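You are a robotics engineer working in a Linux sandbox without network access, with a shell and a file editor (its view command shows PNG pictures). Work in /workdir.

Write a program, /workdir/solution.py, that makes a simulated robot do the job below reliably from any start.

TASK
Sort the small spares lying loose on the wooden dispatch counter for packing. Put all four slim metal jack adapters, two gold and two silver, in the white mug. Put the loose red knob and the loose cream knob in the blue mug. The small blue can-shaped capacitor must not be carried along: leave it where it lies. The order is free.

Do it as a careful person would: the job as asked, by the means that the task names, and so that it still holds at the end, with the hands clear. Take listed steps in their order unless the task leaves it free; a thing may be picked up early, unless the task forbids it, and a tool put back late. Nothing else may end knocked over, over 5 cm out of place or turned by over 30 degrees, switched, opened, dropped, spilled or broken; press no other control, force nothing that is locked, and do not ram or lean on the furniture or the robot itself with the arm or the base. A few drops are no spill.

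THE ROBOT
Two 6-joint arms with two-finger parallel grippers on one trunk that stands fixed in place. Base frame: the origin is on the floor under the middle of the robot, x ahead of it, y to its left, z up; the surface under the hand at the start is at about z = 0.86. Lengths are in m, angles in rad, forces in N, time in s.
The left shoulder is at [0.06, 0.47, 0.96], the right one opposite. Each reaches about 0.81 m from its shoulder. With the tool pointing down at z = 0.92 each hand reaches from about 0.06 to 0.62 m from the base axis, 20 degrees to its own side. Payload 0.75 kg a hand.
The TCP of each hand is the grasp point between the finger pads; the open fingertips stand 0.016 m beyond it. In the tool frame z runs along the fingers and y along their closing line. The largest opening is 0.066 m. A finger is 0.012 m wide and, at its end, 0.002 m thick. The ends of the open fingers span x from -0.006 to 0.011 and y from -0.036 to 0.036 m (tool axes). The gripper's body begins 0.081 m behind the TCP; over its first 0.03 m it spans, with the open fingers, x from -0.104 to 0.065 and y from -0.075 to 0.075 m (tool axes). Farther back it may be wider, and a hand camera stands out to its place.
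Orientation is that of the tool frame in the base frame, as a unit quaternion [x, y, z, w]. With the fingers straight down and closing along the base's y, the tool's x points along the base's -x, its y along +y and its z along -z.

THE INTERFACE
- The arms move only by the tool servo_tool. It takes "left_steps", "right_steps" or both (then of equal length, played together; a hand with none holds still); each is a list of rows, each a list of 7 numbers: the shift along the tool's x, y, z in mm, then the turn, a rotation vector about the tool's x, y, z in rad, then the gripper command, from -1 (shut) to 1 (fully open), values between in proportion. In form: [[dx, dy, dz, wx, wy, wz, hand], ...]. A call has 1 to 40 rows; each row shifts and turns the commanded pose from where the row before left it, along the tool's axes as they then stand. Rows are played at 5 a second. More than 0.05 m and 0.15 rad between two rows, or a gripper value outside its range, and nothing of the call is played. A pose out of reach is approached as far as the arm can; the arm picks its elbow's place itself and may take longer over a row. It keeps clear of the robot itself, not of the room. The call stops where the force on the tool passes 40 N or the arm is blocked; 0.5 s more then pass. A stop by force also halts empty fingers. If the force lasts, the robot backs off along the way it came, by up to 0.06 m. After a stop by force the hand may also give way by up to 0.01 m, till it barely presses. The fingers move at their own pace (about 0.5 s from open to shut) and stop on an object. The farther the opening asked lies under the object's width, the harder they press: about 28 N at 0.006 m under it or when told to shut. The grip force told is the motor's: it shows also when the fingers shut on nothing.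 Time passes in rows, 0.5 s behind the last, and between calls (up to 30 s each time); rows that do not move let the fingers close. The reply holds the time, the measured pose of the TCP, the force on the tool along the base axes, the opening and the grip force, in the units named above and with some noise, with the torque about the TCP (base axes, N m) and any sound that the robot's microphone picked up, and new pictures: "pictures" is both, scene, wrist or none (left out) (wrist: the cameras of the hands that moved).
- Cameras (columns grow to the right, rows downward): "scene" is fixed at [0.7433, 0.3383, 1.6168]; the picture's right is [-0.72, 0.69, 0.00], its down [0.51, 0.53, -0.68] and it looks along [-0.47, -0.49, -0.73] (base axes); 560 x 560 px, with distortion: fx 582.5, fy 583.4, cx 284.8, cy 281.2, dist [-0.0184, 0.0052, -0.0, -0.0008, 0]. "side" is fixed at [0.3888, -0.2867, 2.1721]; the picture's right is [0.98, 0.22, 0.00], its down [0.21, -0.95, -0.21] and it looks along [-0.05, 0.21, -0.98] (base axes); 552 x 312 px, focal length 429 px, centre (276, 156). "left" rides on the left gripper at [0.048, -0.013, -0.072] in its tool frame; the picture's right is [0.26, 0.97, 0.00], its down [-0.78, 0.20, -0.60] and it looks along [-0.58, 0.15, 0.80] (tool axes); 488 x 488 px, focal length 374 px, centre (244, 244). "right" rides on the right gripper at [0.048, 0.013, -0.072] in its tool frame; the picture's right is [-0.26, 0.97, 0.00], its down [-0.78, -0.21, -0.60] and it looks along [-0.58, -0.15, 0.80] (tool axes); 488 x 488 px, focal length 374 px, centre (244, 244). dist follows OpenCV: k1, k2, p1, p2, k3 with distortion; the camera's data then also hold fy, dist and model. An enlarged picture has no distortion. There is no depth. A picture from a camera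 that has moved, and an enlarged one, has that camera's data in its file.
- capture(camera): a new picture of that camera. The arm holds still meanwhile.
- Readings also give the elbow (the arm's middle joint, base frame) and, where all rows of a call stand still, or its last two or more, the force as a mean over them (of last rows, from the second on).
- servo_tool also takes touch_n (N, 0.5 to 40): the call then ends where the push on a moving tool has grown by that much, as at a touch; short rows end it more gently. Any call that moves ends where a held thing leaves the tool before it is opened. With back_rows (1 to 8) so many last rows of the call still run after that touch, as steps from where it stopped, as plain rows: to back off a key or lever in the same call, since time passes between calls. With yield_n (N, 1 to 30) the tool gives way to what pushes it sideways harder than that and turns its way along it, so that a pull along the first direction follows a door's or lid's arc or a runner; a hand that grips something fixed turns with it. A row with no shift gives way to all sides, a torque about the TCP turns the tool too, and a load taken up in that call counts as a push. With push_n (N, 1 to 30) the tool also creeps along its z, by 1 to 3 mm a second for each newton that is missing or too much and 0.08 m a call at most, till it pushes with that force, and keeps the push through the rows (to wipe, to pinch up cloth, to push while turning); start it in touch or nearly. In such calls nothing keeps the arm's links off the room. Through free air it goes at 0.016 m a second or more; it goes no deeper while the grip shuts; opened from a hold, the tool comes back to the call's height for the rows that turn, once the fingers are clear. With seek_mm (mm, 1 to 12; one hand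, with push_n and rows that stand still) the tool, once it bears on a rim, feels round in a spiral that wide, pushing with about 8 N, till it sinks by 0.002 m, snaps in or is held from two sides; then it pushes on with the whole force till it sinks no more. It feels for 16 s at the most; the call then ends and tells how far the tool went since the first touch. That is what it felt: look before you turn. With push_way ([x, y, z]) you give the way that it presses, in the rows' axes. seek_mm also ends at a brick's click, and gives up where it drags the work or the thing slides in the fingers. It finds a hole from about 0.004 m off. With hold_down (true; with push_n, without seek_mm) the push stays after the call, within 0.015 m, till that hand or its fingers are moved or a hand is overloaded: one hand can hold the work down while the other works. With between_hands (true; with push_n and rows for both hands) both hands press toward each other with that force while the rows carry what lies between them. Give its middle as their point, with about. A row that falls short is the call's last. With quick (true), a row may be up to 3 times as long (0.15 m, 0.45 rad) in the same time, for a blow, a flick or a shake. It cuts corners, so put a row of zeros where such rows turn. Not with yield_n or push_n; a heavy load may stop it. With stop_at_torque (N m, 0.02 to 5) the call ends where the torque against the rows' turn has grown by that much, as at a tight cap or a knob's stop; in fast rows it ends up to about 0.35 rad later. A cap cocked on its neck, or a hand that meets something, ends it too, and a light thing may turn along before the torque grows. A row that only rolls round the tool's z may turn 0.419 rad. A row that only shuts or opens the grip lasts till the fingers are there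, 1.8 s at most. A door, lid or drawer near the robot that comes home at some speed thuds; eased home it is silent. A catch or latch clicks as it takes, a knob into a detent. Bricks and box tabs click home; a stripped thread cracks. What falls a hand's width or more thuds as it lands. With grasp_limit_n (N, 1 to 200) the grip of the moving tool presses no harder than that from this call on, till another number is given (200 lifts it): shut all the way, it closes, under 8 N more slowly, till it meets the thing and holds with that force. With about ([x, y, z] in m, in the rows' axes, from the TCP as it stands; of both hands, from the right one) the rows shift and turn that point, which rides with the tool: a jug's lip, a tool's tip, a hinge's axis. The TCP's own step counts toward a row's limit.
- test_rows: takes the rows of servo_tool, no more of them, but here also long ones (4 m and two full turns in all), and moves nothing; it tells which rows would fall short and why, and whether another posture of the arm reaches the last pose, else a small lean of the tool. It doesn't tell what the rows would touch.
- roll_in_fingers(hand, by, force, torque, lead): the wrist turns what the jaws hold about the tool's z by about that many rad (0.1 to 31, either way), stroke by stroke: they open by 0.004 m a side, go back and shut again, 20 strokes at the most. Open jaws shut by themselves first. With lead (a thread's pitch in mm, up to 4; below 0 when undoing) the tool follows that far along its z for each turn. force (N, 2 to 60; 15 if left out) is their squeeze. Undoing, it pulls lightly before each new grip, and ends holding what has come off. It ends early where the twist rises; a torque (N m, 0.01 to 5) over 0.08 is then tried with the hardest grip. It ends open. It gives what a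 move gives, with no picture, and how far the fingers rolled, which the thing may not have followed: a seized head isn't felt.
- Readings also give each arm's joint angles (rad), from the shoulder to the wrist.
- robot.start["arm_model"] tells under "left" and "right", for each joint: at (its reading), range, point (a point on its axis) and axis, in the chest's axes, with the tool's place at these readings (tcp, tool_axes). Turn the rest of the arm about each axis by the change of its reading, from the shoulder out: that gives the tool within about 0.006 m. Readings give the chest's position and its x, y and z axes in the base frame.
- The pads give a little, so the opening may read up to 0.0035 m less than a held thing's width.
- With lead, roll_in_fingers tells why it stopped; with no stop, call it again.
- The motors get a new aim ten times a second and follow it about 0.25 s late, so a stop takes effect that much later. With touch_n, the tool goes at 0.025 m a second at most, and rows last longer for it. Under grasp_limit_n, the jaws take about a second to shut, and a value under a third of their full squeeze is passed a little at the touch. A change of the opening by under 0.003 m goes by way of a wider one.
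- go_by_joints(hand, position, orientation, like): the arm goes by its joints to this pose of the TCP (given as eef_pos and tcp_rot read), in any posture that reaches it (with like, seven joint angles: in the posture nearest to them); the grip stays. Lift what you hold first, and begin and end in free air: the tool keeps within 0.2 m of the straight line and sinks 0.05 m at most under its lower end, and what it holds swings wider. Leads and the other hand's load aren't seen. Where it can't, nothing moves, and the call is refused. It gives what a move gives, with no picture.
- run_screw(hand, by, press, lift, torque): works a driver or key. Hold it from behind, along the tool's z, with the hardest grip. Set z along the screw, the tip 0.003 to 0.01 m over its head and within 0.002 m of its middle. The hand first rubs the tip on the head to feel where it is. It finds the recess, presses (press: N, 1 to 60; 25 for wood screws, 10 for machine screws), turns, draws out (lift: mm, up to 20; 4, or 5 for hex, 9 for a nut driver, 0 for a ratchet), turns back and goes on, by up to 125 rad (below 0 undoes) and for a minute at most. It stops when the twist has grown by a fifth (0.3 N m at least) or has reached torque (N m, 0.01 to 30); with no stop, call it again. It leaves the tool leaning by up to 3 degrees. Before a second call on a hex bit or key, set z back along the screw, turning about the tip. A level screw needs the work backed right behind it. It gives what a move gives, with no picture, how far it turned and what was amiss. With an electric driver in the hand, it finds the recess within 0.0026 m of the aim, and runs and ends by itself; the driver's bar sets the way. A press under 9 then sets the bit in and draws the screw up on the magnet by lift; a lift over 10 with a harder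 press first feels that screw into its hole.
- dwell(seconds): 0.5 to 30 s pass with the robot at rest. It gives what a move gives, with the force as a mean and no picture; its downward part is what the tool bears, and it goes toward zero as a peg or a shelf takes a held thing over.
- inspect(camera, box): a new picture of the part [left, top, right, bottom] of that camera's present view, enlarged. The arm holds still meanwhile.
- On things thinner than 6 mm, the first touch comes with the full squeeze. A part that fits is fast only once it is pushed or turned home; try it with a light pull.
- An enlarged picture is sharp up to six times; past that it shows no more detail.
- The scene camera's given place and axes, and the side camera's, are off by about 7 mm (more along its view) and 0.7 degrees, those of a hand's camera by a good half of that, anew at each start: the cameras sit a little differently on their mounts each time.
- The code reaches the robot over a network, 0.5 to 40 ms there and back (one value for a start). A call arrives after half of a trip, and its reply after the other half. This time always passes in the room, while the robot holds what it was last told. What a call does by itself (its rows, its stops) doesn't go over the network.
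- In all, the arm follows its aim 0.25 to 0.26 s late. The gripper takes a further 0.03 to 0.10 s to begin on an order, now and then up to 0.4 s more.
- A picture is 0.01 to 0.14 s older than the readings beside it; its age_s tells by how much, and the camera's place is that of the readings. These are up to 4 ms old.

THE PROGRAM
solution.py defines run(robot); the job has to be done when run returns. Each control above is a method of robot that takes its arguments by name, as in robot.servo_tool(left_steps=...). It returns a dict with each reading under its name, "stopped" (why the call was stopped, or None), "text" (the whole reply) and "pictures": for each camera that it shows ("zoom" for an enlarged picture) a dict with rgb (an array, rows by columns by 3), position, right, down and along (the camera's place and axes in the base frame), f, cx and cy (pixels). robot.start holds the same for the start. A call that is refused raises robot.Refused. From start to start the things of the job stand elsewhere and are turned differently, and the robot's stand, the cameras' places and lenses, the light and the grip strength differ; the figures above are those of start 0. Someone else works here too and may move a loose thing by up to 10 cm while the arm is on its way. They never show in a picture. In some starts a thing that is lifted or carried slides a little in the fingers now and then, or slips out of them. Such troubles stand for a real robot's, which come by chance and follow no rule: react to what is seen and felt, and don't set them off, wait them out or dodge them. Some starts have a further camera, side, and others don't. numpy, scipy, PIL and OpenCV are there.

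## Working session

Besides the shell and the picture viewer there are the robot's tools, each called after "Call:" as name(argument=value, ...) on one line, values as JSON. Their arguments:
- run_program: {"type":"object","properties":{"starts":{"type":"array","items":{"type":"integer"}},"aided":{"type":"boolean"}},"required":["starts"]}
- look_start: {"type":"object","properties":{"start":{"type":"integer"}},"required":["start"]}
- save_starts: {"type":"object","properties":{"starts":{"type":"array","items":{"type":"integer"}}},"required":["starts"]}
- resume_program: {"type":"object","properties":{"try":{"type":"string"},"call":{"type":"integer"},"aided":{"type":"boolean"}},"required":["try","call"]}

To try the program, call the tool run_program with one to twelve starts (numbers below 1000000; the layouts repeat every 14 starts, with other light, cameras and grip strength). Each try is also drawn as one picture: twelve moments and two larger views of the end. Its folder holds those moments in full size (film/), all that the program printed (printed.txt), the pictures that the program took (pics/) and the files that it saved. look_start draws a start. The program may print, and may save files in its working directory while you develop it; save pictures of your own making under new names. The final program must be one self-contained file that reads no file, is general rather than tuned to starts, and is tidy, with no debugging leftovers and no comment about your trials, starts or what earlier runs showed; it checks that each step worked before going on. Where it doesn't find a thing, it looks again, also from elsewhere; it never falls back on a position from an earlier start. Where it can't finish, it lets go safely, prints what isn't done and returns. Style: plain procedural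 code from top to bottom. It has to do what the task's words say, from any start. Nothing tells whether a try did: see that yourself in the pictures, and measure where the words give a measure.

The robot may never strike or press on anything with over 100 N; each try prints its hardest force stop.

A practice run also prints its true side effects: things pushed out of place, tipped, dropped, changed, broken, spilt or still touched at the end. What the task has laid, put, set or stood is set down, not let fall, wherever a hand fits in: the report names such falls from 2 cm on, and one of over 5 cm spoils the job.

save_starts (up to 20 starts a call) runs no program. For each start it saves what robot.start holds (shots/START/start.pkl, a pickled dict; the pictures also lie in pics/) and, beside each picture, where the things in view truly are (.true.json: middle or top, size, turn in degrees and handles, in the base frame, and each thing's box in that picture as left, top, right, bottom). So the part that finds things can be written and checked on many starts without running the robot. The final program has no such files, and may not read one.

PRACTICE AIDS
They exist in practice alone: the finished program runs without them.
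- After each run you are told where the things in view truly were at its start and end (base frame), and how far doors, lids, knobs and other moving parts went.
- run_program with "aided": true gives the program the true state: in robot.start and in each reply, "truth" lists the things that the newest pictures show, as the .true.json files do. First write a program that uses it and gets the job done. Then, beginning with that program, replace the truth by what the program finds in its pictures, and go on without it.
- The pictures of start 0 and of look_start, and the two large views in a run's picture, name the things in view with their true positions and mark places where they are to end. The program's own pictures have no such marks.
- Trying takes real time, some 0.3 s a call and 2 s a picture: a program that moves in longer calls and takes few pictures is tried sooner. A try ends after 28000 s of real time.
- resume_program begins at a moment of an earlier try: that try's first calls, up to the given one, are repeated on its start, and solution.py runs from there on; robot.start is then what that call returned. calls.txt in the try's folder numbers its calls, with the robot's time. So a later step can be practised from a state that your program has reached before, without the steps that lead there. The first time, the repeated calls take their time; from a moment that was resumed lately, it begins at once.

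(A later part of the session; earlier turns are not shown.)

Call:
run_program(starts=[213,214,220,221,222,225,226,231,232,233], aided=false)

```text
start 213: the program ran to its end; ended at 357 s after 193 calls; force stops 0; side effects: none; picture: runs/016_start213/film.png
truly, at the start (base frame, m): jack adapter middle [0.349, -0.144, 0.866], turned 41.0 degrees; mug middle [0.57, -0.25, 0.907], turned 96.0 degrees; jack adapter middle [0.35, -0.295, 0.866], turned 107.0 degrees; jack adapter middle [0.353, -0.226, 0.866], turned 90.0 degrees; jack adapter middle [0.397, -0.061, 0.866], turned 135.0 degrees; spare knob middle [0.436, -0.201, 0.869], turned -14.0 degrees; mug middle [0.576, -0.068, 0.907], turned 2.0 degrees; spare knob middle [0.464, -0.028, 0.869], turned 54.0 degrees; capacitor middle [0.368, 0.014, 0.869], turned 97.0 degrees; ink pad middle [0.41, 0.37, 0.866], turned 93.0 degrees; tape box middle [0.43, -0.426, 0.87], turned 94.0 degrees; dispatch card middle [0.41, 0.65, 0.86], turned 90.0 degrees; rubber stamp middle [0.41, 0.23, 0.896], turned 90.0 degrees; scale tare button middle [0.584, 0.25, 0.909], slid to -0.0 (shut 0.0, open 0.004)
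truly, at the end (base frame, m): jack adapter middle [0.573, -0.28, 0.873], turned 102.0 degrees; mug middle [0.57, -0.25, 0.907], turned 96.0 degrees; jack adapter middle [0.571, -0.256, 0.873], turned -93.0 degrees; jack adapter middle [0.566, -0.262, 0.886], turned 154.0 degrees; jack adapter middle [0.569, -0.268, 0.875], turned -95.0 degrees; spare knob middle [0.546, -0.078, 0.876], turned -2.0 degrees; mug middle [0.576, -0.068, 0.907], turned 2.0 degrees; spare knob middle [0.571, -0.058, 0.876], turned 74.0 degrees; capacitor middle [0.368, 0.014, 0.869], turned 97.0 degrees; tape box middle [0.43, -0.426, 0.87], turned 94.0 degrees; ink pad middle [0.41, 0.37, 0.866], turned 93.0 degrees; dispatch card middle [0.41, 0.65, 0.86], turned 90.0 degrees; compact disc case middle [0.43, -0.67, 0.865], turned 100.0 degrees; wrapper power switch middle [0.537, -0.56, 0.899], turned to -0.0 degrees (shut 0.0, open 38.0); wrapper seal button middle [0.546, -0.62, 0.903], slid to -0.0 (shut 0.0, open 0.004); rubber stamp middle [0.41, 0.23, 0.896], turned 90.0 degrees
truly, parts that move: scale tare button slides from 0 (shut) to 4 (open) mm: -0 at the start, -0 to -0 on the way, -0 at the end; top label drawer slides from 0 (shut) to 368 (open) mm: 0 at the start, 0 to 0 on the way, 0 at the end; rewinder feed reel turns from 0 (shut) to 360 (open) degrees: 0 at the start, 0 to 0 on the way, 0 at the end; rewinder crank turns from 0 (shut) to 360 (open) degrees: 0 at the start, 0 to 0 on the way, 0 at the end; top shirt drawer slides from 0 (shut) to 368 (open) mm: 0 at the start, 0 to 0 on the way, 0 at the end; shrink wrapper hood turns from 0 (shut) to 70 (open) degrees: -0 at the start, -0 to -0 on the way, -0 at the end; wrapper power switch turns from 0 (shut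) to 38 (open) degrees: -0 at the start, -0 to -0 on the way, -0 at the end; wrapper seal button slides from 0 (shut) to 4 (open) mm: -0 at the start, -0 to -0 on the way, -0 at the end

start 214: the program ran to its end; ended at 367 s after 192 calls; force stops 0; side effects: none; picture: runs/016_start214/film.png
truly, at the start (base frame, m): jack adapter middle [0.453, -0.157, 0.866], turned 29.0 degrees; mug middle [0.571, -0.243, 0.907], turned 0.0 degrees; jack adapter middle [0.395, -0.163, 0.866], turned -17.0 degrees; jack adapter middle [0.468, -0.214, 0.866], turned 69.0 degrees; jack adapter middle [0.331, -0.245, 0.866], turned -171.0 degrees; spare knob middle [0.347, -0.088, 0.869], turned 49.0 degrees; mug middle [0.573, 0.047, 0.907], turned -35.0 degrees; spare knob middle [0.467, 0.091, 0.869], turned -129.0 degrees; capacitor middle [0.34, 0.078, 0.869], turned 159.0 degrees; rubber stamp middle [0.41, 0.23, 0.896], turned 90.0 degrees; scale tare button middle [0.584, 0.25, 0.909], slid to -0.0 (shut 0.0, open 0.004); tape box middle [0.43, -0.453, 0.87], turned 94.0 degrees; ink pad middle [0.41, 0.37, 0.866], turned 93.0 degrees
truly, at the end (base frame, m): jack adapter middle [0.552, -0.237, 0.873], turned -58.0 degrees; mug middle [0.571, -0.243, 0.907], turned 1.0 degrees; jack adapter middle [0.538, -0.241, 0.882], turned 127.0 degrees; jack adapter middle [0.558, -0.249, 0.873], turned -64.0 degrees; jack adapter middle [0.561, -0.242, 0.885], turned 1.0 degrees; spare knob middle [0.558, 0.065, 0.876], turned 67.0 degrees; mug middle [0.573, 0.047, 0.907], turned -35.0 degrees; spare knob middle [0.541, 0.047, 0.878], turned -68.0 degrees; capacitor middle [0.34, 0.078, 0.869], turned 159.0 degrees; tape box middle [0.43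, -0.453, 0.87], turned 94.0 degrees; ink pad middle [0.41, 0.37, 0.866], turned 93.0 degrees; compact disc case middle [0.43, -0.67, 0.865], turned 100.0 degrees; wrapper power switch middle [0.537, -0.56, 0.899], turned to -0.0 degrees (shut 0.0, open 38.0); wrapper seal button middle [0.546, -0.62, 0.903], slid to -0.0 (shut 0.0, open 0.004); rubber stamp middle [0.41, 0.23, 0.896], turned 90.0 degrees; scale tare button middle [0.584, 0.25, 0.909], slid to -0.0 (shut 0.0, open 0.004)
truly, parts that move: scale tare button slides from 0 (shut) to 4 (open) mm: -0 at the start, -0 to -0 on the way, -0 at the end; wrapper power switch turns from 0 (shut) to 38 (open) degrees: -0 at the start, -0 to -0 on the way, -0 at the end; top label drawer slides from 0 (shut) to 368 (open) mm: 0 at the start, 0 to 0 on the way, 0 at the end; rewinder feed reel turns from 0 (shut) to 360 (open) degrees: 0 at the start, 0 to 0 on the way, 0 at the end; top shirt drawer slides from 0 (shut) to 368 (open) mm: 0 at the start, 0 to 0 on the way, 0 at the end; rewinder crank turns from 0 (shut) to 360 (open) degrees: 0 at the start, 0 to 0 on the way, 0 at the end; shrink wrapper hood turns from 0 (shut) to 70 (open) degrees: -0 at the start, -0 to -0 on the way, -0 at the end; wrapper seal button slides from 0 (shut) to 4 (open) mm: -0 at the start, -0 to -0 on the way, -0 at the end

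start 220: the program ran to its end; ended at 465 s after 237 calls; force stops 0; side effects: none; picture: runs/016_start220/film.png
truly, at the start (base frame, m): jack adapter middle [0.409, 0.028, 0.866], turned -139.0 degrees; mug middle [0.59, -0.09, 0.907], turned -8.0 degrees; jack adapter middle [0.394, -0.039, 0.866], turned -89.0 degrees; jack adapter middle [0.366, -0.084, 0.866], turned -87.0 degrees; jack adapter middle [0.447, -0.078, 0.866], turned -73.0 degrees; spare knob middle [0.48, 0.049, 0.869], turned 2.0 degrees; mug middle [0.57, 0.079, 0.907], turned 90.0 degrees; spare knob middle [0.503, 0.202, 0.869], turned 123.0 degrees; capacitor middle [0.322, 0.162, 0.869], turned 178.0 degrees; rubber stamp middle [0.41, 0.18, 0.896], turned 90.0 degrees; tape box middle [0.43, -0.336, 0.87], turned 94.0 degrees; ink pad middle [0.41, 0.32, 0.866], turned 93.0 degrees; scale tare button middle [0.584, 0.2, 0.909], slid to -0.0 (shut 0.0, open 0.004)
truly, at the end (base frame, m): jack adapter middle [0.56, -0.085, 0.873], turned -20.0 degrees; mug middle [0.59, -0.09, 0.907], turned -8.0 degrees; jack adapter middle [0.571, -0.095, 0.889], turned -40.0 degrees; jack adapter middle [0.578, -0.096, 0.873], turned -41.0 degrees; jack adapter middle [0.577, -0.076, 0.884], turned 78.0 degrees; spare knob middle [0.569, 0.047, 0.876], turned -10.0 degrees; mug middle [0.57, 0.079, 0.907], turned 90.0 degrees; spare knob middle [0.566, 0.071, 0.878], turned -63.0 degrees; capacitor middle [0.322, 0.162, 0.869], turned 178.0 degrees; dispatch card middle [0.41, 0.6, 0.86], turned 90.0 degrees; tape box middle [0.43, -0.336, 0.87], turned 94.0 degrees; ink pad middle [0.41, 0.32, 0.866], turned 93.0 degrees; wrapper power switch middle [0.537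, -0.61, 0.899], turned to -0.0 degrees (shut 0.0, open 38.0); compact disc case middle [0.43, -0.72, 0.865], turned 100.0 degrees; wrapper seal button middle [0.546, -0.67, 0.903], slid to -0.0 (shut 0.0, open 0.004); rubber stamp middle [0.41, 0.18, 0.896], turned 90.0 degrees
truly, parts that move: scale tare button slides from 0 (shut) to 4 (open) mm: -0 at the start, -0 to -0 on the way, -0 at the end; wrapper power switch turns from 0 (shut) to 38 (open) degrees: -0 at the start, -0 to -0 on the way, -0 at the end; wrapper seal button slides from 0 (shut) to 4 (open) mm: -0 at the start, -0 to -0 on the way, -0 at the end; rewinder feed reel turns from 0 (shut) to 360 (open) degrees: 0 at the start, 0 to 0 on the way, 0 at the end; top shirt drawer slides from 0 (shut) to 368 (open) mm: 0 at the start, 0 to 0 on the way, 0 at the end; rewinder crank turns from 0 (shut) to 360 (open) degrees: 0 at the start, 0 to 0 on the way, 0 at the end; shrink wrapper hood turns from 0 (shut) to 70 (open) degrees: -0 at the start, -0 to -0 on the way, -0 at the end

start 221: the program ran to its end; ended at 377 s after 198 calls; force stops 0; side effects: none; picture: runs/016_start221/film.png
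truly, at the start (base frame, m): jack adapter middle [0.343, -0.207, 0.866], turned 90.0 degrees; mug middle [0.566, -0.233, 0.907], turned 7.0 degrees; jack adapter middle [0.419, -0.242, 0.866], turned 81.0 degrees; jack adapter middle [0.431, -0.143, 0.866], turned -160.0 degrees; jack adapter middle [0.341, -0.11, 0.866], turned -55.0 degrees; spare knob middle [0.344, -0.002, 0.869], turned 149.0 degrees; mug middle [0.556, -0.087, 0.907], turned 7.0 degrees; spare knob middle [0.415, 0.012, 0.869], turned -156.0 degrees; capacitor middle [0.332, 0.071, 0.869], turned -24.0 degrees; ink pad middle [0.41, 0.37, 0.866], turned 93.0 degrees; dispatch card middle [0.41, 0.65, 0.86], turned 90.0 degrees; rubber stamp middle [0.41, 0.23, 0.896], turned 90.0 degrees; tape box middle [0.43, -0.394, 0.87], turned 94.0 degrees; scale tare button middle [0.584, 0.25, 0.909], slid to -0.0 (shut 0.0, open 0.004)
truly, at the end (base frame, m): jack adapter middle [0.55, -0.234, 0.887], turned -119.0 degrees; mug middle [0.566, -0.233, 0.907], turned 7.0 degrees; jack adapter middle [0.549, -0.231, 0.873], turned -101.0 degrees; jack adapter middle [0.543, -0.243, 0.873], turned -104.0 degrees; jack adapter middle [0.538, -0.225, 0.881], turned 29.0 degrees; spare knob middle [0.525, -0.103, 0.878], turned 14.0 degrees; mug middle [0.556, -0.087, 0.907], turned 7.0 degrees; spare knob middle [0.532, -0.08, 0.878], turned 132.0 degrees; capacitor middle [0.332, 0.071, 0.869], turned -24.0 degrees; ink pad middle [0.41, 0.37, 0.866], turned 93.0 degrees; tape box middle [0.43, -0.394, 0.87], turned 94.0 degrees; dispatch card middle [0.41, 0.65, 0.86], turned 90.0 degrees; compact disc case middle [0.43, -0.67, 0.865], turned 100.0 degrees; wrapper power switch middle [0.537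, -0.56, 0.899], turned to -0.0 degrees (shut 0.0, open 38.0); wrapper seal button middle [0.546, -0.62, 0.903], slid to -0.0 (shut 0.0, open 0.004); rubber stamp middle [0.41, 0.23, 0.896], turned 90.0 degrees
truly, parts that move: scale tare button slides from 0 (shut) to 4 (open) mm: -0 at the start, -0 to -0 on the way, -0 at the end; wrapper seal button slides from 0 (shut) to 4 (open) mm: -0 at the start, -0 to -0 on the way, -0 at the end; top label drawer slides from 0 (shut) to 368 (open) mm: 0 at the start, 0 to 0 on the way, 0 at the end; printer print button slides from 0 (shut) to 4 (open) mm: -0 at the start, -0 to -0 on the way, -0 at the end; rewinder feed reel turns from 0 (shut) to 360 (open) degrees: 0 at the start, 0 to 0 on the way, 0 at the end; rewinder crank turns from 0 (shut) to 360 (open) degrees: 0 at the start, 0 to 0 on the way, 0 at the end; shrink wrapper hood turns from 0 (shut) to 70 (open) degrees: -0 at the start, -0 to -0 on the way, -0 at the end; mailer cupboard door turns from 0 (shut) to 105 (open) degrees: 0 at the start, 0 to 0 on the way, 0 at the end

start 222: the program ran to its end; ended at 371 s after 200 calls; force stops 0; side effects: none; picture: runs/016_start222/film.png
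truly, at the start (base frame, m): jack adapter middle [0.506, -0.11, 0.866], turned -180.0 degrees; mug middle [0.57, -0.23, 0.907], turned -90.0 degrees; jack adapter middle [0.345, -0.227, 0.866], turned 68.0 degrees; jack adapter middle [0.428, -0.181, 0.866], turned 106.0 degrees; jack adapter middle [0.356, -0.022, 0.866], turned -46.0 degrees; spare knob middle [0.428, -0.012, 0.869], turned 24.0 degrees; mug middle [0.553, 0.032, 0.907], turned 94.0 degrees; spare knob middle [0.468, 0.062, 0.869], turned -138.0 degrees; capacitor middle [0.36, 0.037, 0.869], turned 118.0 degrees; rubber stamp middle [0.41, 0.23, 0.896], turned 90.0 degrees; tape box middle [0.43, -0.409, 0.87], turned 94.0 degrees; scale tare button middle [0.584, 0.25, 0.909], slid to -0.0 (shut 0.0, open 0.004); ink pad middle [0.41, 0.37, 0.866], turned 93.0 degrees
truly, at the end (base frame, m): jack adapter middle [0.565, -0.21, 0.873], turned -64.0 degrees; mug middle [0.57, -0.23, 0.907], turned -90.0 degrees; jack adapter middle [0.557, -0.204, 0.883], turned 98.0 degrees; jack adapter middle [0.565, -0.224, 0.877], turned -125.0 degrees; jack adapter middle [0.573, -0.215, 0.883], turned -72.0 degrees; spare knob middle [0.546, 0.028, 0.876], turned 76.0 degrees; mug middle [0.553, 0.032, 0.907], turned 94.0 degrees; spare knob middle [0.568, 0.025, 0.88], turned 147.0 degrees; capacitor middle [0.36, 0.037, 0.869], turned 118.0 degrees; tape box middle [0.43, -0.409, 0.87], turned 94.0 degrees; ink pad middle [0.41, 0.37, 0.866], turned 93.0 degrees; dispatch card middle [0.41, 0.65, 0.86], turned 90.0 degrees; compact disc case middle [0.43, -0.67, 0.865], turned 100.0 degrees; wrapper power switch middle [0.537, -0.56, 0.899], turned to -0.0 degrees (shut 0.0, open 38.0); wrapper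 seal button middle [0.546, -0.62, 0.903], slid to -0.0 (shut 0.0, open 0.004); rubber stamp middle [0.41, 0.23, 0.896], turned 90.0 degrees
truly, parts that move: scale tare button slides from 0 (shut) to 4 (open) mm: -0 at the start, -0 to -0 on the way, -0 at the end; top label drawer slides from 0 (shut) to 368 (open) mm: 0 at the start, 0 to 0 on the way, 0 at the end; rewinder feed reel turns from 0 (shut) to 360 (open) degrees: 0 at the start, 0 to 0 on the way, 0 at the end; rewinder crank turns from 0 (shut) to 360 (open) degrees: 0 at the start, 0 to 0 on the way, 0 at the end; top shirt drawer slides from 0 (shut) to 368 (open) mm: 0 at the start, 0 to 0 on the way, 0 at the end; wrapper power switch turns from 0 (shut) to 38 (open) degrees: -0 at the start, -0 to -0 on the way, -0 at the end; mailer cupboard door turns from 0 (shut) to 105 (open) degrees: 0 at the start, 0 to 0 on the way, 0 at the end; wrapper seal button slides from 0 (shut) to 4 (open) mm: -0 at the start, -0 to -0 on the way, -0 at the end

start 225: the program ran to its end; ended at 456 s after 236 calls; force stops 0; side effects: none; picture: runs/016_start225/film.png
truly, at the start (base frame, m): jack adapter middle [0.479, -0.24, 0.866], turned -1.0 degrees; mug middle [0.579, -0.242, 0.907], turned 31.0 degrees; jack adapter middle [0.467, -0.321, 0.866], turned -76.0 degrees; jack adapter middle [0.41, -0.247, 0.866], turned 121.0 degrees; jack adapter middle [0.343, -0.184, 0.866], turned 140.0 degrees; spare knob middle [0.377, 0.003, 0.869], turned 51.0 degrees; mug middle [0.556, -0.08, 0.907], turned -45.0 degrees; spare knob middle [0.559, 0.045, 0.869], turned -57.0 degrees; capacitor middle [0.436, -0.086, 0.869], turned 137.0 degrees; ink pad middle [0.41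, 0.37, 0.866], turned 93.0 degrees; dispatch card middle [0.41, 0.65, 0.86], turned 90.0 degrees; rubber stamp middle [0.41, 0.23, 0.896], turned 90.0 degrees; tape box middle [0.43, -0.464, 0.87], turned 94.0 degrees; scale tare button middle [0.584, 0.25, 0.909], slid to -0.0 (shut 0.0, open 0.004)
truly, at the end (base frame, m): jack adapter middle [0.563, -0.263, 0.873], turned 90.0 degrees; mug middle [0.579, -0.242, 0.907], turned 31.0 degrees; jack adapter middle [0.561, -0.245, 0.886], turned 3.0 degrees; jack adapter middle [0.552, -0.246, 0.877], turned 158.0 degrees; jack adapter middle [0.569, -0.253, 0.88], turned -40.0 degrees; spare knob middle [0.554, -0.059, 0.876], turned 35.0 degrees; mug middle [0.556, -0.08, 0.907], turned -45.0 degrees; spare knob middle [0.524, -0.064, 0.876], turned -27.0 degrees; capacitor middle [0.436, -0.086, 0.869], turned 137.0 degrees; tape box middle [0.43, -0.464, 0.87], turned 94.0 degrees; ink pad middle [0.41, 0.37, 0.866], turned 93.0 degrees; dispatch card middle [0.41, 0.65, 0.86], turned 90.0 degrees; compact disc case middle [0.43, -0.67, 0.865], turned 100.0 degrees; wrapper power switch middle [0.537, -0.56, 0.899], turned to -0.0 degrees (shut 0.0, open 38.0); wrapper seal button middle [0.546, -0.62, 0.903], slid to -0.0 (shut 0.0, open 0.004); rubber stamp middle [0.41, 0.23, 0.896], turned 90.0 degrees
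truly, parts that move: scale tare button slides from 0 (shut) to 4 (open) mm: -0 at the start, -0 to -0 on the way, -0 at the end; wrapper power switch turns from 0 (shut) to 38 (open) degrees: -0 at the start, -0 to -0 on the way, -0 at the end; wrapper seal button slides from 0 (shut) to 4 (open) mm: -0 at the start, -0 to -0 on the way, -0 at the end; printer print button slides from 0 (shut) to 4 (open) mm: -0 at the start, -0 to -0 on the way, -0 at the end; rewinder feed reel turns from 0 (shut) to 360 (open) degrees: 0 at the start, 0 to 0 on the way, 0 at the end; rewinder crank turns from 0 (shut) to 360 (open) degrees: 0 at the start, 0 to 0 on the way, 0 at the end; shrink wrapper hood turns from 0 (shut) to 70 (open) degrees: -0 at the start, -0 to -0 on the way, -0 at the end; top shirt drawer slides from 0 (shut) to 368 (open) mm: 0 at the start, 0 to 0 on the way, 0 at the end

start 226: the program ran to its end; ended at 408 s after 220 calls; force stops 0; side effects: none; picture: runs/016_start226/film.png
truly, at the start (base frame, m): jack adapter middle [0.396, -0.045, 0.866], turned -45.0 degrees; mug middle [0.549, -0.267, 0.907], turned 159.0 degrees; jack adapter middle [0.404, -0.235, 0.866], turned 86.0 degrees; jack adapter middle [0.429, -0.316, 0.866], turned 98.0 degrees; jack adapter middle [0.454, -0.169, 0.866], turned -122.0 degrees; spare knob middle [0.522, -0.14, 0.869], turned 137.0 degrees; mug middle [0.549, 0.058, 0.907], turned -85.0 degrees; spare knob middle [0.473, 0.04, 0.869], turned 172.0 degrees; capacitor middle [0.324, 0.093, 0.869], turned 149.0 degrees; ink pad middle [0.41, 0.37, 0.866], turned 93.0 degrees; dispatch card middle [0.41, 0.65, 0.86], turned 90.0 degrees; rubber stamp middle [0.41, 0.23,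 0.896], turned 90.0 degrees; printer print button middle [0.715, 0.635, 0.974], slid to -0.0 (shut 0.0, open 0.004); tape box middle [0.43, -0.44, 0.87], turned 94.0 degrees; parcel scale middle [0.71, 0.35, 0.887], turned -90.0 degrees; printer label knob middle [0.715, 0.698, 0.979], turned to 0.0 degrees (shut 0.0, open 60.0)
truly, at the end (base frame, m): jack adapter middle [0.563, -0.262, 0.873], turned -79.0 degrees; mug middle [0.549, -0.267, 0.907], turned 159.0 degrees; jack adapter middle [0.568, -0.27, 0.881], turned 93.0 degrees; jack adapter middle [0.554, -0.281, 0.884], turned 119.0 degrees; jack adapter middle [0.568, -0.28, 0.873], turned 91.0 degrees; spare knob middle [0.533, 0.07, 0.878], turned 21.0 degrees; mug middle [0.549, 0.058, 0.907], turned -85.0 degrees; spare knob middle [0.559, 0.069, 0.876], turned 138.0 degrees; capacitor middle [0.324, 0.093, 0.869], turned 149.0 degrees; tape box middle [0.43, -0.44, 0.87], turned 94.0 degrees; ink pad middle [0.41, 0.37, 0.866], turned 93.0 degrees; compact disc case middle [0.43, -0.67, 0.865], turned 100.0 degrees; wrapper power switch middle [0.537, -0.56, 0.899], turned to -0.0 degrees (shut 0.0, open 38.0); wrapper seal button middle [0.546, -0.62, 0.903], slid to -0.0 (shut 0.0, open 0.004); rubber stamp middle [0.41, 0.23, 0.896], turned 90.0 degrees; scale tare button middle [0.584, 0.25, 0.909], slid to -0.0 (shut 0.0, open 0.004)
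truly, parts that move: printer print button slides from 0 (shut) to 4 (open) mm: -0 at the start, -0 to -0 on the way, -0 at the end; printer label knob turns from 0 (shut) to 60 (open) degrees: 0 at the start, 0 to 0 on the way, 0 at the end; wrapper power switch turns from 0 (shut) to 38 (open) degrees: -0 at the start, -0 to -0 on the way, -0 at the end; wrapper seal button slides from 0 (shut) to 4 (open) mm: -0 at the start, -0 to -0 on the way, -0 at the end; top label drawer slides from 0 (shut) to 368 (open) mm: 0 at the start, 0 to 0 on the way, 0 at the end; scale tare button slides from 0 (shut) to 4 (open) mm: -0 at the start, -0 to -0 on the way, -0 at the end; rewinder feed reel turns from 0 (shut) to 360 (open) degrees: 0 at the start, 0 to 0 on the way, 0 at the end; rewinder crank turns from 0 (shut) to 360 (open) degrees: 0 at the start, 0 to 0 on the way, 0 at the end

start 231: the program ran to its end; ended at 457 s after 230 calls; force stops 0; side effects: none; picture: runs/016_start231/film.png
truly, at the start (base frame, m): jack adapter middle [0.54, -0.124, 0.866], turned -61.0 degrees; mug middle [0.62, -0.19, 0.907], turned -90.0 degrees; jack adapter middle [0.455, -0.155, 0.866], turned -112.0 degrees; jack adapter middle [0.388, -0.158, 0.866], turned 144.0 degrees; jack adapter middle [0.379, -0.031, 0.866], turned 160.0 degrees; spare knob middle [0.437, 0.117, 0.869], turned 122.0 degrees; mug middle [0.547, -0.006, 0.907], turned -8.0 degrees; spare knob middle [0.38, 0.121, 0.869], turned 175.0 degrees; capacitor middle [0.442, -0.005, 0.869], turned -37.0 degrees; rubber stamp middle [0.46, 0.18, 0.896], turned 90.0 degrees; tape box middle [0.48, -0.368, 0.87], turned 94.0 degrees; ink pad middle [0.46, 0.32, 0.866],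 turned 93.0 degrees; scale tare button middle [0.634, 0.2, 0.909], slid to -0.0 (shut 0.0, open 0.004)
truly, at the end (base frame, m): jack adapter middle [0.622, -0.184, 0.875], turned 102.0 degrees; mug middle [0.62, -0.19, 0.907], turned -90.0 degrees; jack adapter middle [0.623, -0.171, 0.876], turned -69.0 degrees; jack adapter middle [0.612, -0.166, 0.873], turned -28.0 degrees; jack adapter middle [0.62, -0.161, 0.886], turned -85.0 degrees; spare knob middle [0.522, -0.017, 0.876], turned -153.0 degrees; mug middle [0.547, -0.006, 0.907], turned -8.0 degrees; spare knob middle [0.541, 0.004, 0.878], turned 151.0 degrees; capacitor middle [0.442, -0.005, 0.869], turned -37.0 degrees; dispatch card middle [0.46, 0.6, 0.86], turned 90.0 degrees; tape box middle [0.48, -0.368, 0.87], turned 94.0 degrees; ink pad middle [0.46, 0.32, 0.866], turned 93.0 degrees; compact disc case middle [0.48, -0.72, 0.865], turned 100.0 degrees; wrapper power switch middle [0.587, -0.61, 0.899], turned to -0.0 degrees (shut 0.0, open 38.0); wrapper seal button middle [0.596, -0.67, 0.903], slid to -0.0 (shut 0.0, open 0.004); rubber stamp middle [0.46, 0.18, 0.896], turned 90.0 degrees
truly, parts that move: scale tare button slides from 0 (shut) to 4 (open) mm: -0 at the start, -0 to -0 on the way, -0 at the end; printer print button slides from 0 (shut) to 4 (open) mm: -0 at the start, -0 to -0 on the way, -0 at the end; rewinder feed reel turns from 0 (shut) to 360 (open) degrees: 0 at the start, 0 to 0 on the way, 0 at the end; wrapper power switch turns from 0 (shut) to 38 (open) degrees: -0 at the start, -0 to -0 on the way, -0 at the end; top shirt drawer slides from 0 (shut) to 368 (open) mm: 0 at the start, 0 to 0 on the way, 0 at the end; rewinder crank turns from 0 (shut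) to 360 (open) degrees: 0 at the start, 0 to 0 on the way, 0 at the end; mailer cupboard door turns from 0 (shut) to 105 (open) degrees: 0 at the start, 0 to 0 on the way, 0 at the end; wrapper seal button slides from 0 (shut) to 4 (open) mm: -0 at the start, -0 to -0 on the way, -0 at the end

start 232: the program ran to its end; ended at 481 s after 247 calls; force stops 0; side effects: none; picture: runs/016_start232/film.png
truly, at the start (base frame, m): jack adapter middle [0.579, -0.041, 0.866], turned 29.0 degrees; mug middle [0.613, -0.168, 0.907], turned -90.0 degrees; jack adapter middle [0.507, -0.125, 0.866], turned 177.0 degrees; jack adapter middle [0.34, -0.114, 0.866], turned -8.0 degrees; jack adapter middle [0.397, -0.013, 0.866], turned -114.0 degrees; spare knob middle [0.486, -0.055, 0.869], turned 163.0 degrees; mug middle [0.613, 0.068, 0.907], turned 90.0 degrees; spare knob middle [0.471, 0.113, 0.869], turned -141.0 degrees; capacitor middle [0.326, 0.14, 0.869], turned 178.0 degrees; rubber stamp middle [0.41, 0.23, 0.896], turned 90.0 degrees; tape box middle [0.473, -0.346, 0.87], turned 94.0 degrees; ink pad middle [0.41, 0.37, 0.866], turned 93.0 degrees; scale tare button middle [0.584, 0.25, 0.909], slid to -0.0 (shut 0.0, open 0.004)
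truly, at the end (base frame, m): jack adapter middle [0.616, -0.159, 0.873], turned -66.0 degrees; mug middle [0.613, -0.168, 0.907], turned -90.0 degrees; jack adapter middle [0.613, -0.15, 0.882], turned -131.0 degrees; jack adapter middle [0.61, -0.143, 0.873], turned -50.0 degrees; jack adapter middle [0.607, -0.139, 0.884], turned 124.0 degrees; spare knob middle [0.618, 0.059, 0.876], turned 96.0 degrees; mug middle [0.613, 0.068, 0.907], turned 90.0 degrees; spare knob middle [0.605, 0.033, 0.878], turned 69.0 degrees; capacitor middle [0.326, 0.14, 0.869], turned 178.0 degrees; ink pad middle [0.41, 0.37, 0.866], turned 93.0 degrees; dispatch card middle [0.41, 0.65, 0.86], turned 90.0 degrees; compact disc case middle [0.43, -0.67, 0.865], turned 100.0 degrees; tape box middle [0.473, -0.346, 0.87], turned 94.0 degrees; wrapper power switch middle [0.537, -0.56, 0.899], turned to -0.0 degrees (shut 0.0, open 38.0); wrapper seal button middle [0.546, -0.62, 0.903], slid to -0.0 (shut 0.0, open 0.004); rubber stamp middle [0.41, 0.23, 0.896], turned 90.0 degrees
truly, parts that move: scale tare button slides from 0 (shut) to 4 (open) mm: -0 at the start, -0 to -0 on the way, -0 at the end; wrapper power switch turns from 0 (shut) to 38 (open) degrees: -0 at the start, -0 to -0 on the way, -0 at the end; wrapper seal button slides from 0 (shut) to 4 (open) mm: -0 at the start, -0 to -0 on the way, -0 at the end; rewinder feed reel turns from 0 (shut) to 360 (open) degrees: 0 at the start, 0 to 0 on the way, 0 at the end; top shirt drawer slides from 0 (shut) to 368 (open) mm: 0 at the start, 0 to 0 on the way, 0 at the end; rewinder crank turns from 0 (shut) to 360 (open) degrees: 0 at the start, 0 to 0 on the way, 0 at the end; shrink wrapper hood turns from 0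 (shut) to 70 (open) degrees: -0 at the start, -0 to -0 on the way, -0 at the end; mailer cupboard door turns from 0 (shut) to 105 (open) degrees: 0 at the start, 0 to 0 on the way, 0 at the end

start 233: the program ran to its end; ended at 393 s after 207 calls; force stops 0; side effects: none; picture: runs/016_start233/film.png
truly, at the start (base frame, m): jack adapter middle [0.397, -0.034, 0.866], turned -2.0 degrees; mug middle [0.572, -0.177, 0.907], turned 121.0 degrees; jack adapter middle [0.47, -0.286, 0.866], turned -101.0 degrees; jack adapter middle [0.338, -0.185, 0.866], turned 92.0 degrees; jack adapter middle [0.383, -0.122, 0.866], turned -152.0 degrees; spare knob middle [0.463, -0.18, 0.869], turned -67.0 degrees; mug middle [0.561, 0.055, 0.907], turned 97.0 degrees; spare knob middle [0.325, -0.037, 0.869], turned -166.0 degrees; capacitor middle [0.375, 0.035, 0.869], turned -45.0 degrees; ink pad middle [0.41, 0.37, 0.866], turned 93.0 degrees; dispatch card middle [0.41, 0.65, 0.86], turned 90.0 degrees; rubber stamp middle [0.41, 0.23, 0.896], turned 90.0 degrees; scale tare button middle [0.584, 0.25, 0.909], slid to -0.0 (shut 0.0, open 0.004); tape box middle [0.43, -0.415, 0.87], turned 94.0 degrees; printer print button middle [0.715, 0.635, 0.974], slid to -0.0 (shut 0.0, open 0.004); parcel scale middle [0.71, 0.35, 0.887], turned -90.0 degrees
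truly, at the end (base frame, m): jack adapter middle [0.577, -0.189, 0.873], turned -65.0 degrees; mug middle [0.572, -0.177, 0.907], turned 121.0 degrees; jack adapter middle [0.572, -0.195, 0.884], turned 40.0 degrees; jack adapter middle [0.583, -0.195, 0.886], turned -180.0 degrees; jack adapter middle [0.575, -0.203, 0.876], turned -118.0 degrees; spare knob middle [0.569, 0.042, 0.876], turned -61.0 degrees; mug middle [0.561, 0.055, 0.907], turned 97.0 degrees; spare knob middle [0.553, 0.022, 0.878], turned -80.0 degrees; capacitor middle [0.375, 0.035, 0.869], turned -45.0 degrees; tape box middle [0.43, -0.415, 0.87], turned 94.0 degrees; ink pad middle [0.41, 0.37, 0.866], turned 93.0 degrees; dispatch card middle [0.41, 0.65, 0.86], turned 90.0 degrees; compact disc case middle [0.43, -0.67, 0.865], turned 100.0 degrees; wrapper power switch middle [0.537, -0.56, 0.899], turned to -0.0 degrees (shut 0.0, open 38.0); wrapper seal button middle [0.546, -0.62, 0.903], slid to -0.0 (shut 0.0, open 0.004); rubber stamp middle [0.41, 0.23, 0.896], turned 90.0 degrees
truly, parts that move: scale tare button slides from 0 (shut) to 4 (open) mm: -0 at the start, -0 to -0 on the way, -0 at the end; printer print button slides from 0 (shut) to 4 (open) mm: -0 at the start, -0 to -0 on the way, -0 at the end; wrapper power switch turns from 0 (shut) to 38 (open) degrees: -0 at the start, -0 to -0 on the way, -0 at the end; rewinder feed reel turns from 0 (shut) to 360 (open) degrees: 0 at the start, 0 to 0 on the way, 0 at the end; top label drawer slides from 0 (shut) to 368 (open) mm: 0 at the start, 0 to 0 on the way, 0 at the end; top shirt drawer slides from 0 (shut) to 368 (open) mm: 0 at the start, 0 to 0 on the way, 0 at the end; rewinder crank turns from 0 (shut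) to 360 (open) degrees: 0 at the start, 0 to 0 on the way, 0 at the end; shrink wrapper hood turns from 0 (shut) to 70 (open) degrees: -0 at the start, -0 to -0 on the way, -0 at the end
```

```bash
cd /workdir && ls && cat tools/build.sh && cat tools/sum.sh && tools/sum.sh 016 2>&1 | head -150
```

```text
pics
runs
shots
solution.py
src
src_v1
src_v2
src_v3
src_v4
src_v5
start0
tools
view
#!/bin/bash
cd /workdir; cat src/*.py > solution.py; [ -n "$1" ] && cat tools/devwrap.py >> solution.py; [ "$1" = scramble ] && cat tools/scramble.py >> solution.py; python3 -m py_compile solution.py; rm -rf __pycache__; wc -l solution.py
#!/bin/bash
cd /workdir; for d in runs/$1_*; do echo "== $d"; cat $d/printed.txt | tail -5; grep -E "TEXT|False|\(None|None$|links|real" $d/dev.txt | grep -vE " name |check_mug|calibrate .True|survey .True" | cut -c1-130; grep find_spares $d/dev.txt | grep -oE "[a-z]+\([^)]*\)0\.[3-6][0-9]" | tr '\n' ' '; echo -n "| mug "; grep check_mug $d/dev.txt | grep -v None | sed 's/.*, //; s/)//' | sort -n | head -2 | tr '\n' ' '; echo -n "| chg "; grep changed_share $d/dev.txt | sed 's/.*(//; s/,.*//' | sort -n | head -2 | tr '\n' ' '; echo; done
== runs/016_start213
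[30 t=58.0] calibrate links 84 marks 4283 miss 0.24
[193 t=357.3] real 674 cpu 25
| mug 0.58 0.63 | chg 0.245 0.396 
== runs/016_start214
[30 t=58.6] calibrate links 83 marks 3967 miss 0.28
[192 t=366.6] real 697 cpu 25
| mug 0.62 0.66 | chg 0.421 0.427 
== runs/016_start220
[30 t=58.5] calibrate links 80 marks 3881 miss 0.22
[41 t=91.7] pick_up (False, 0.0257)
[237 t=465.3] real 846 cpu 32
knob(507,197,0)0.68 | mug 0.42 0.5 | chg 0.388 0.551 
== runs/016_start221
[30 t=58.9] calibrate links 77 marks 3762 miss 0.24
[198 t=377.4] real 720 cpu 27
| mug 0.47 0.5 | chg 0.399 0.441 
== runs/016_start222
[30 t=58.6] calibrate links 77 marks 3720 miss 0.26
[200 t=370.9] real 735 cpu 24
| mug 0.59 0.71 | chg 0.434 0.512 
== runs/016_start225
[30 t=58.3] calibrate links 83 marks 4067 miss 0.25
[105 t=207.1] still_there False
[108 t=211.5] pick_up (False, 0.0379)
[236 t=455.8] real 852 cpu 29
| mug 0.53 0.6 | chg 0.326 0.377 
== runs/016_start226
[30 t=58.2] calibrate links 84 marks 4063 miss 0.26
[124 t=229.7] plan_move knob(534,-141,0)0.75 right grasp [ 4  2 25] release None
[220 t=408.4] real 777 cpu 25
adapter(427,-322,10)0.66 | mug 0.48 0.66 | chg 0.147 0.413 
== runs/016_start231
[30 t=58.4] calibrate links 73 marks 3717 miss 0.25
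[121 t=233.6] still_there False
[124 t=238.0] pick_up (False, 0.0256)
[230 t=457.0] real 828 cpu 31
| mug 0.49 0.56 | chg 0.387 0.402 
== runs/016_start232
[30 t=58.9] calibrate links 82 marks 4195 miss 0.23
[109 t=223.6]    TEXT ['stopped in row 2 (left hand): the held thing left the tool; the commanded pose is now the measured one']
[112 t=227.1] pick_up (False, 0.038)
[247 t=481.0] real 875 cpu 34
| mug 0.41 0.43 | chg 0.414 0.446 
== runs/016_start233
[30 t=58.5] calibrate links 79 marks 3928 miss 0.24
[207 t=392.6] real 739 cpu 25
knob(330,-34,0)0.61 | mug 0.56 0.58 | chg 0.334 0.368 
```

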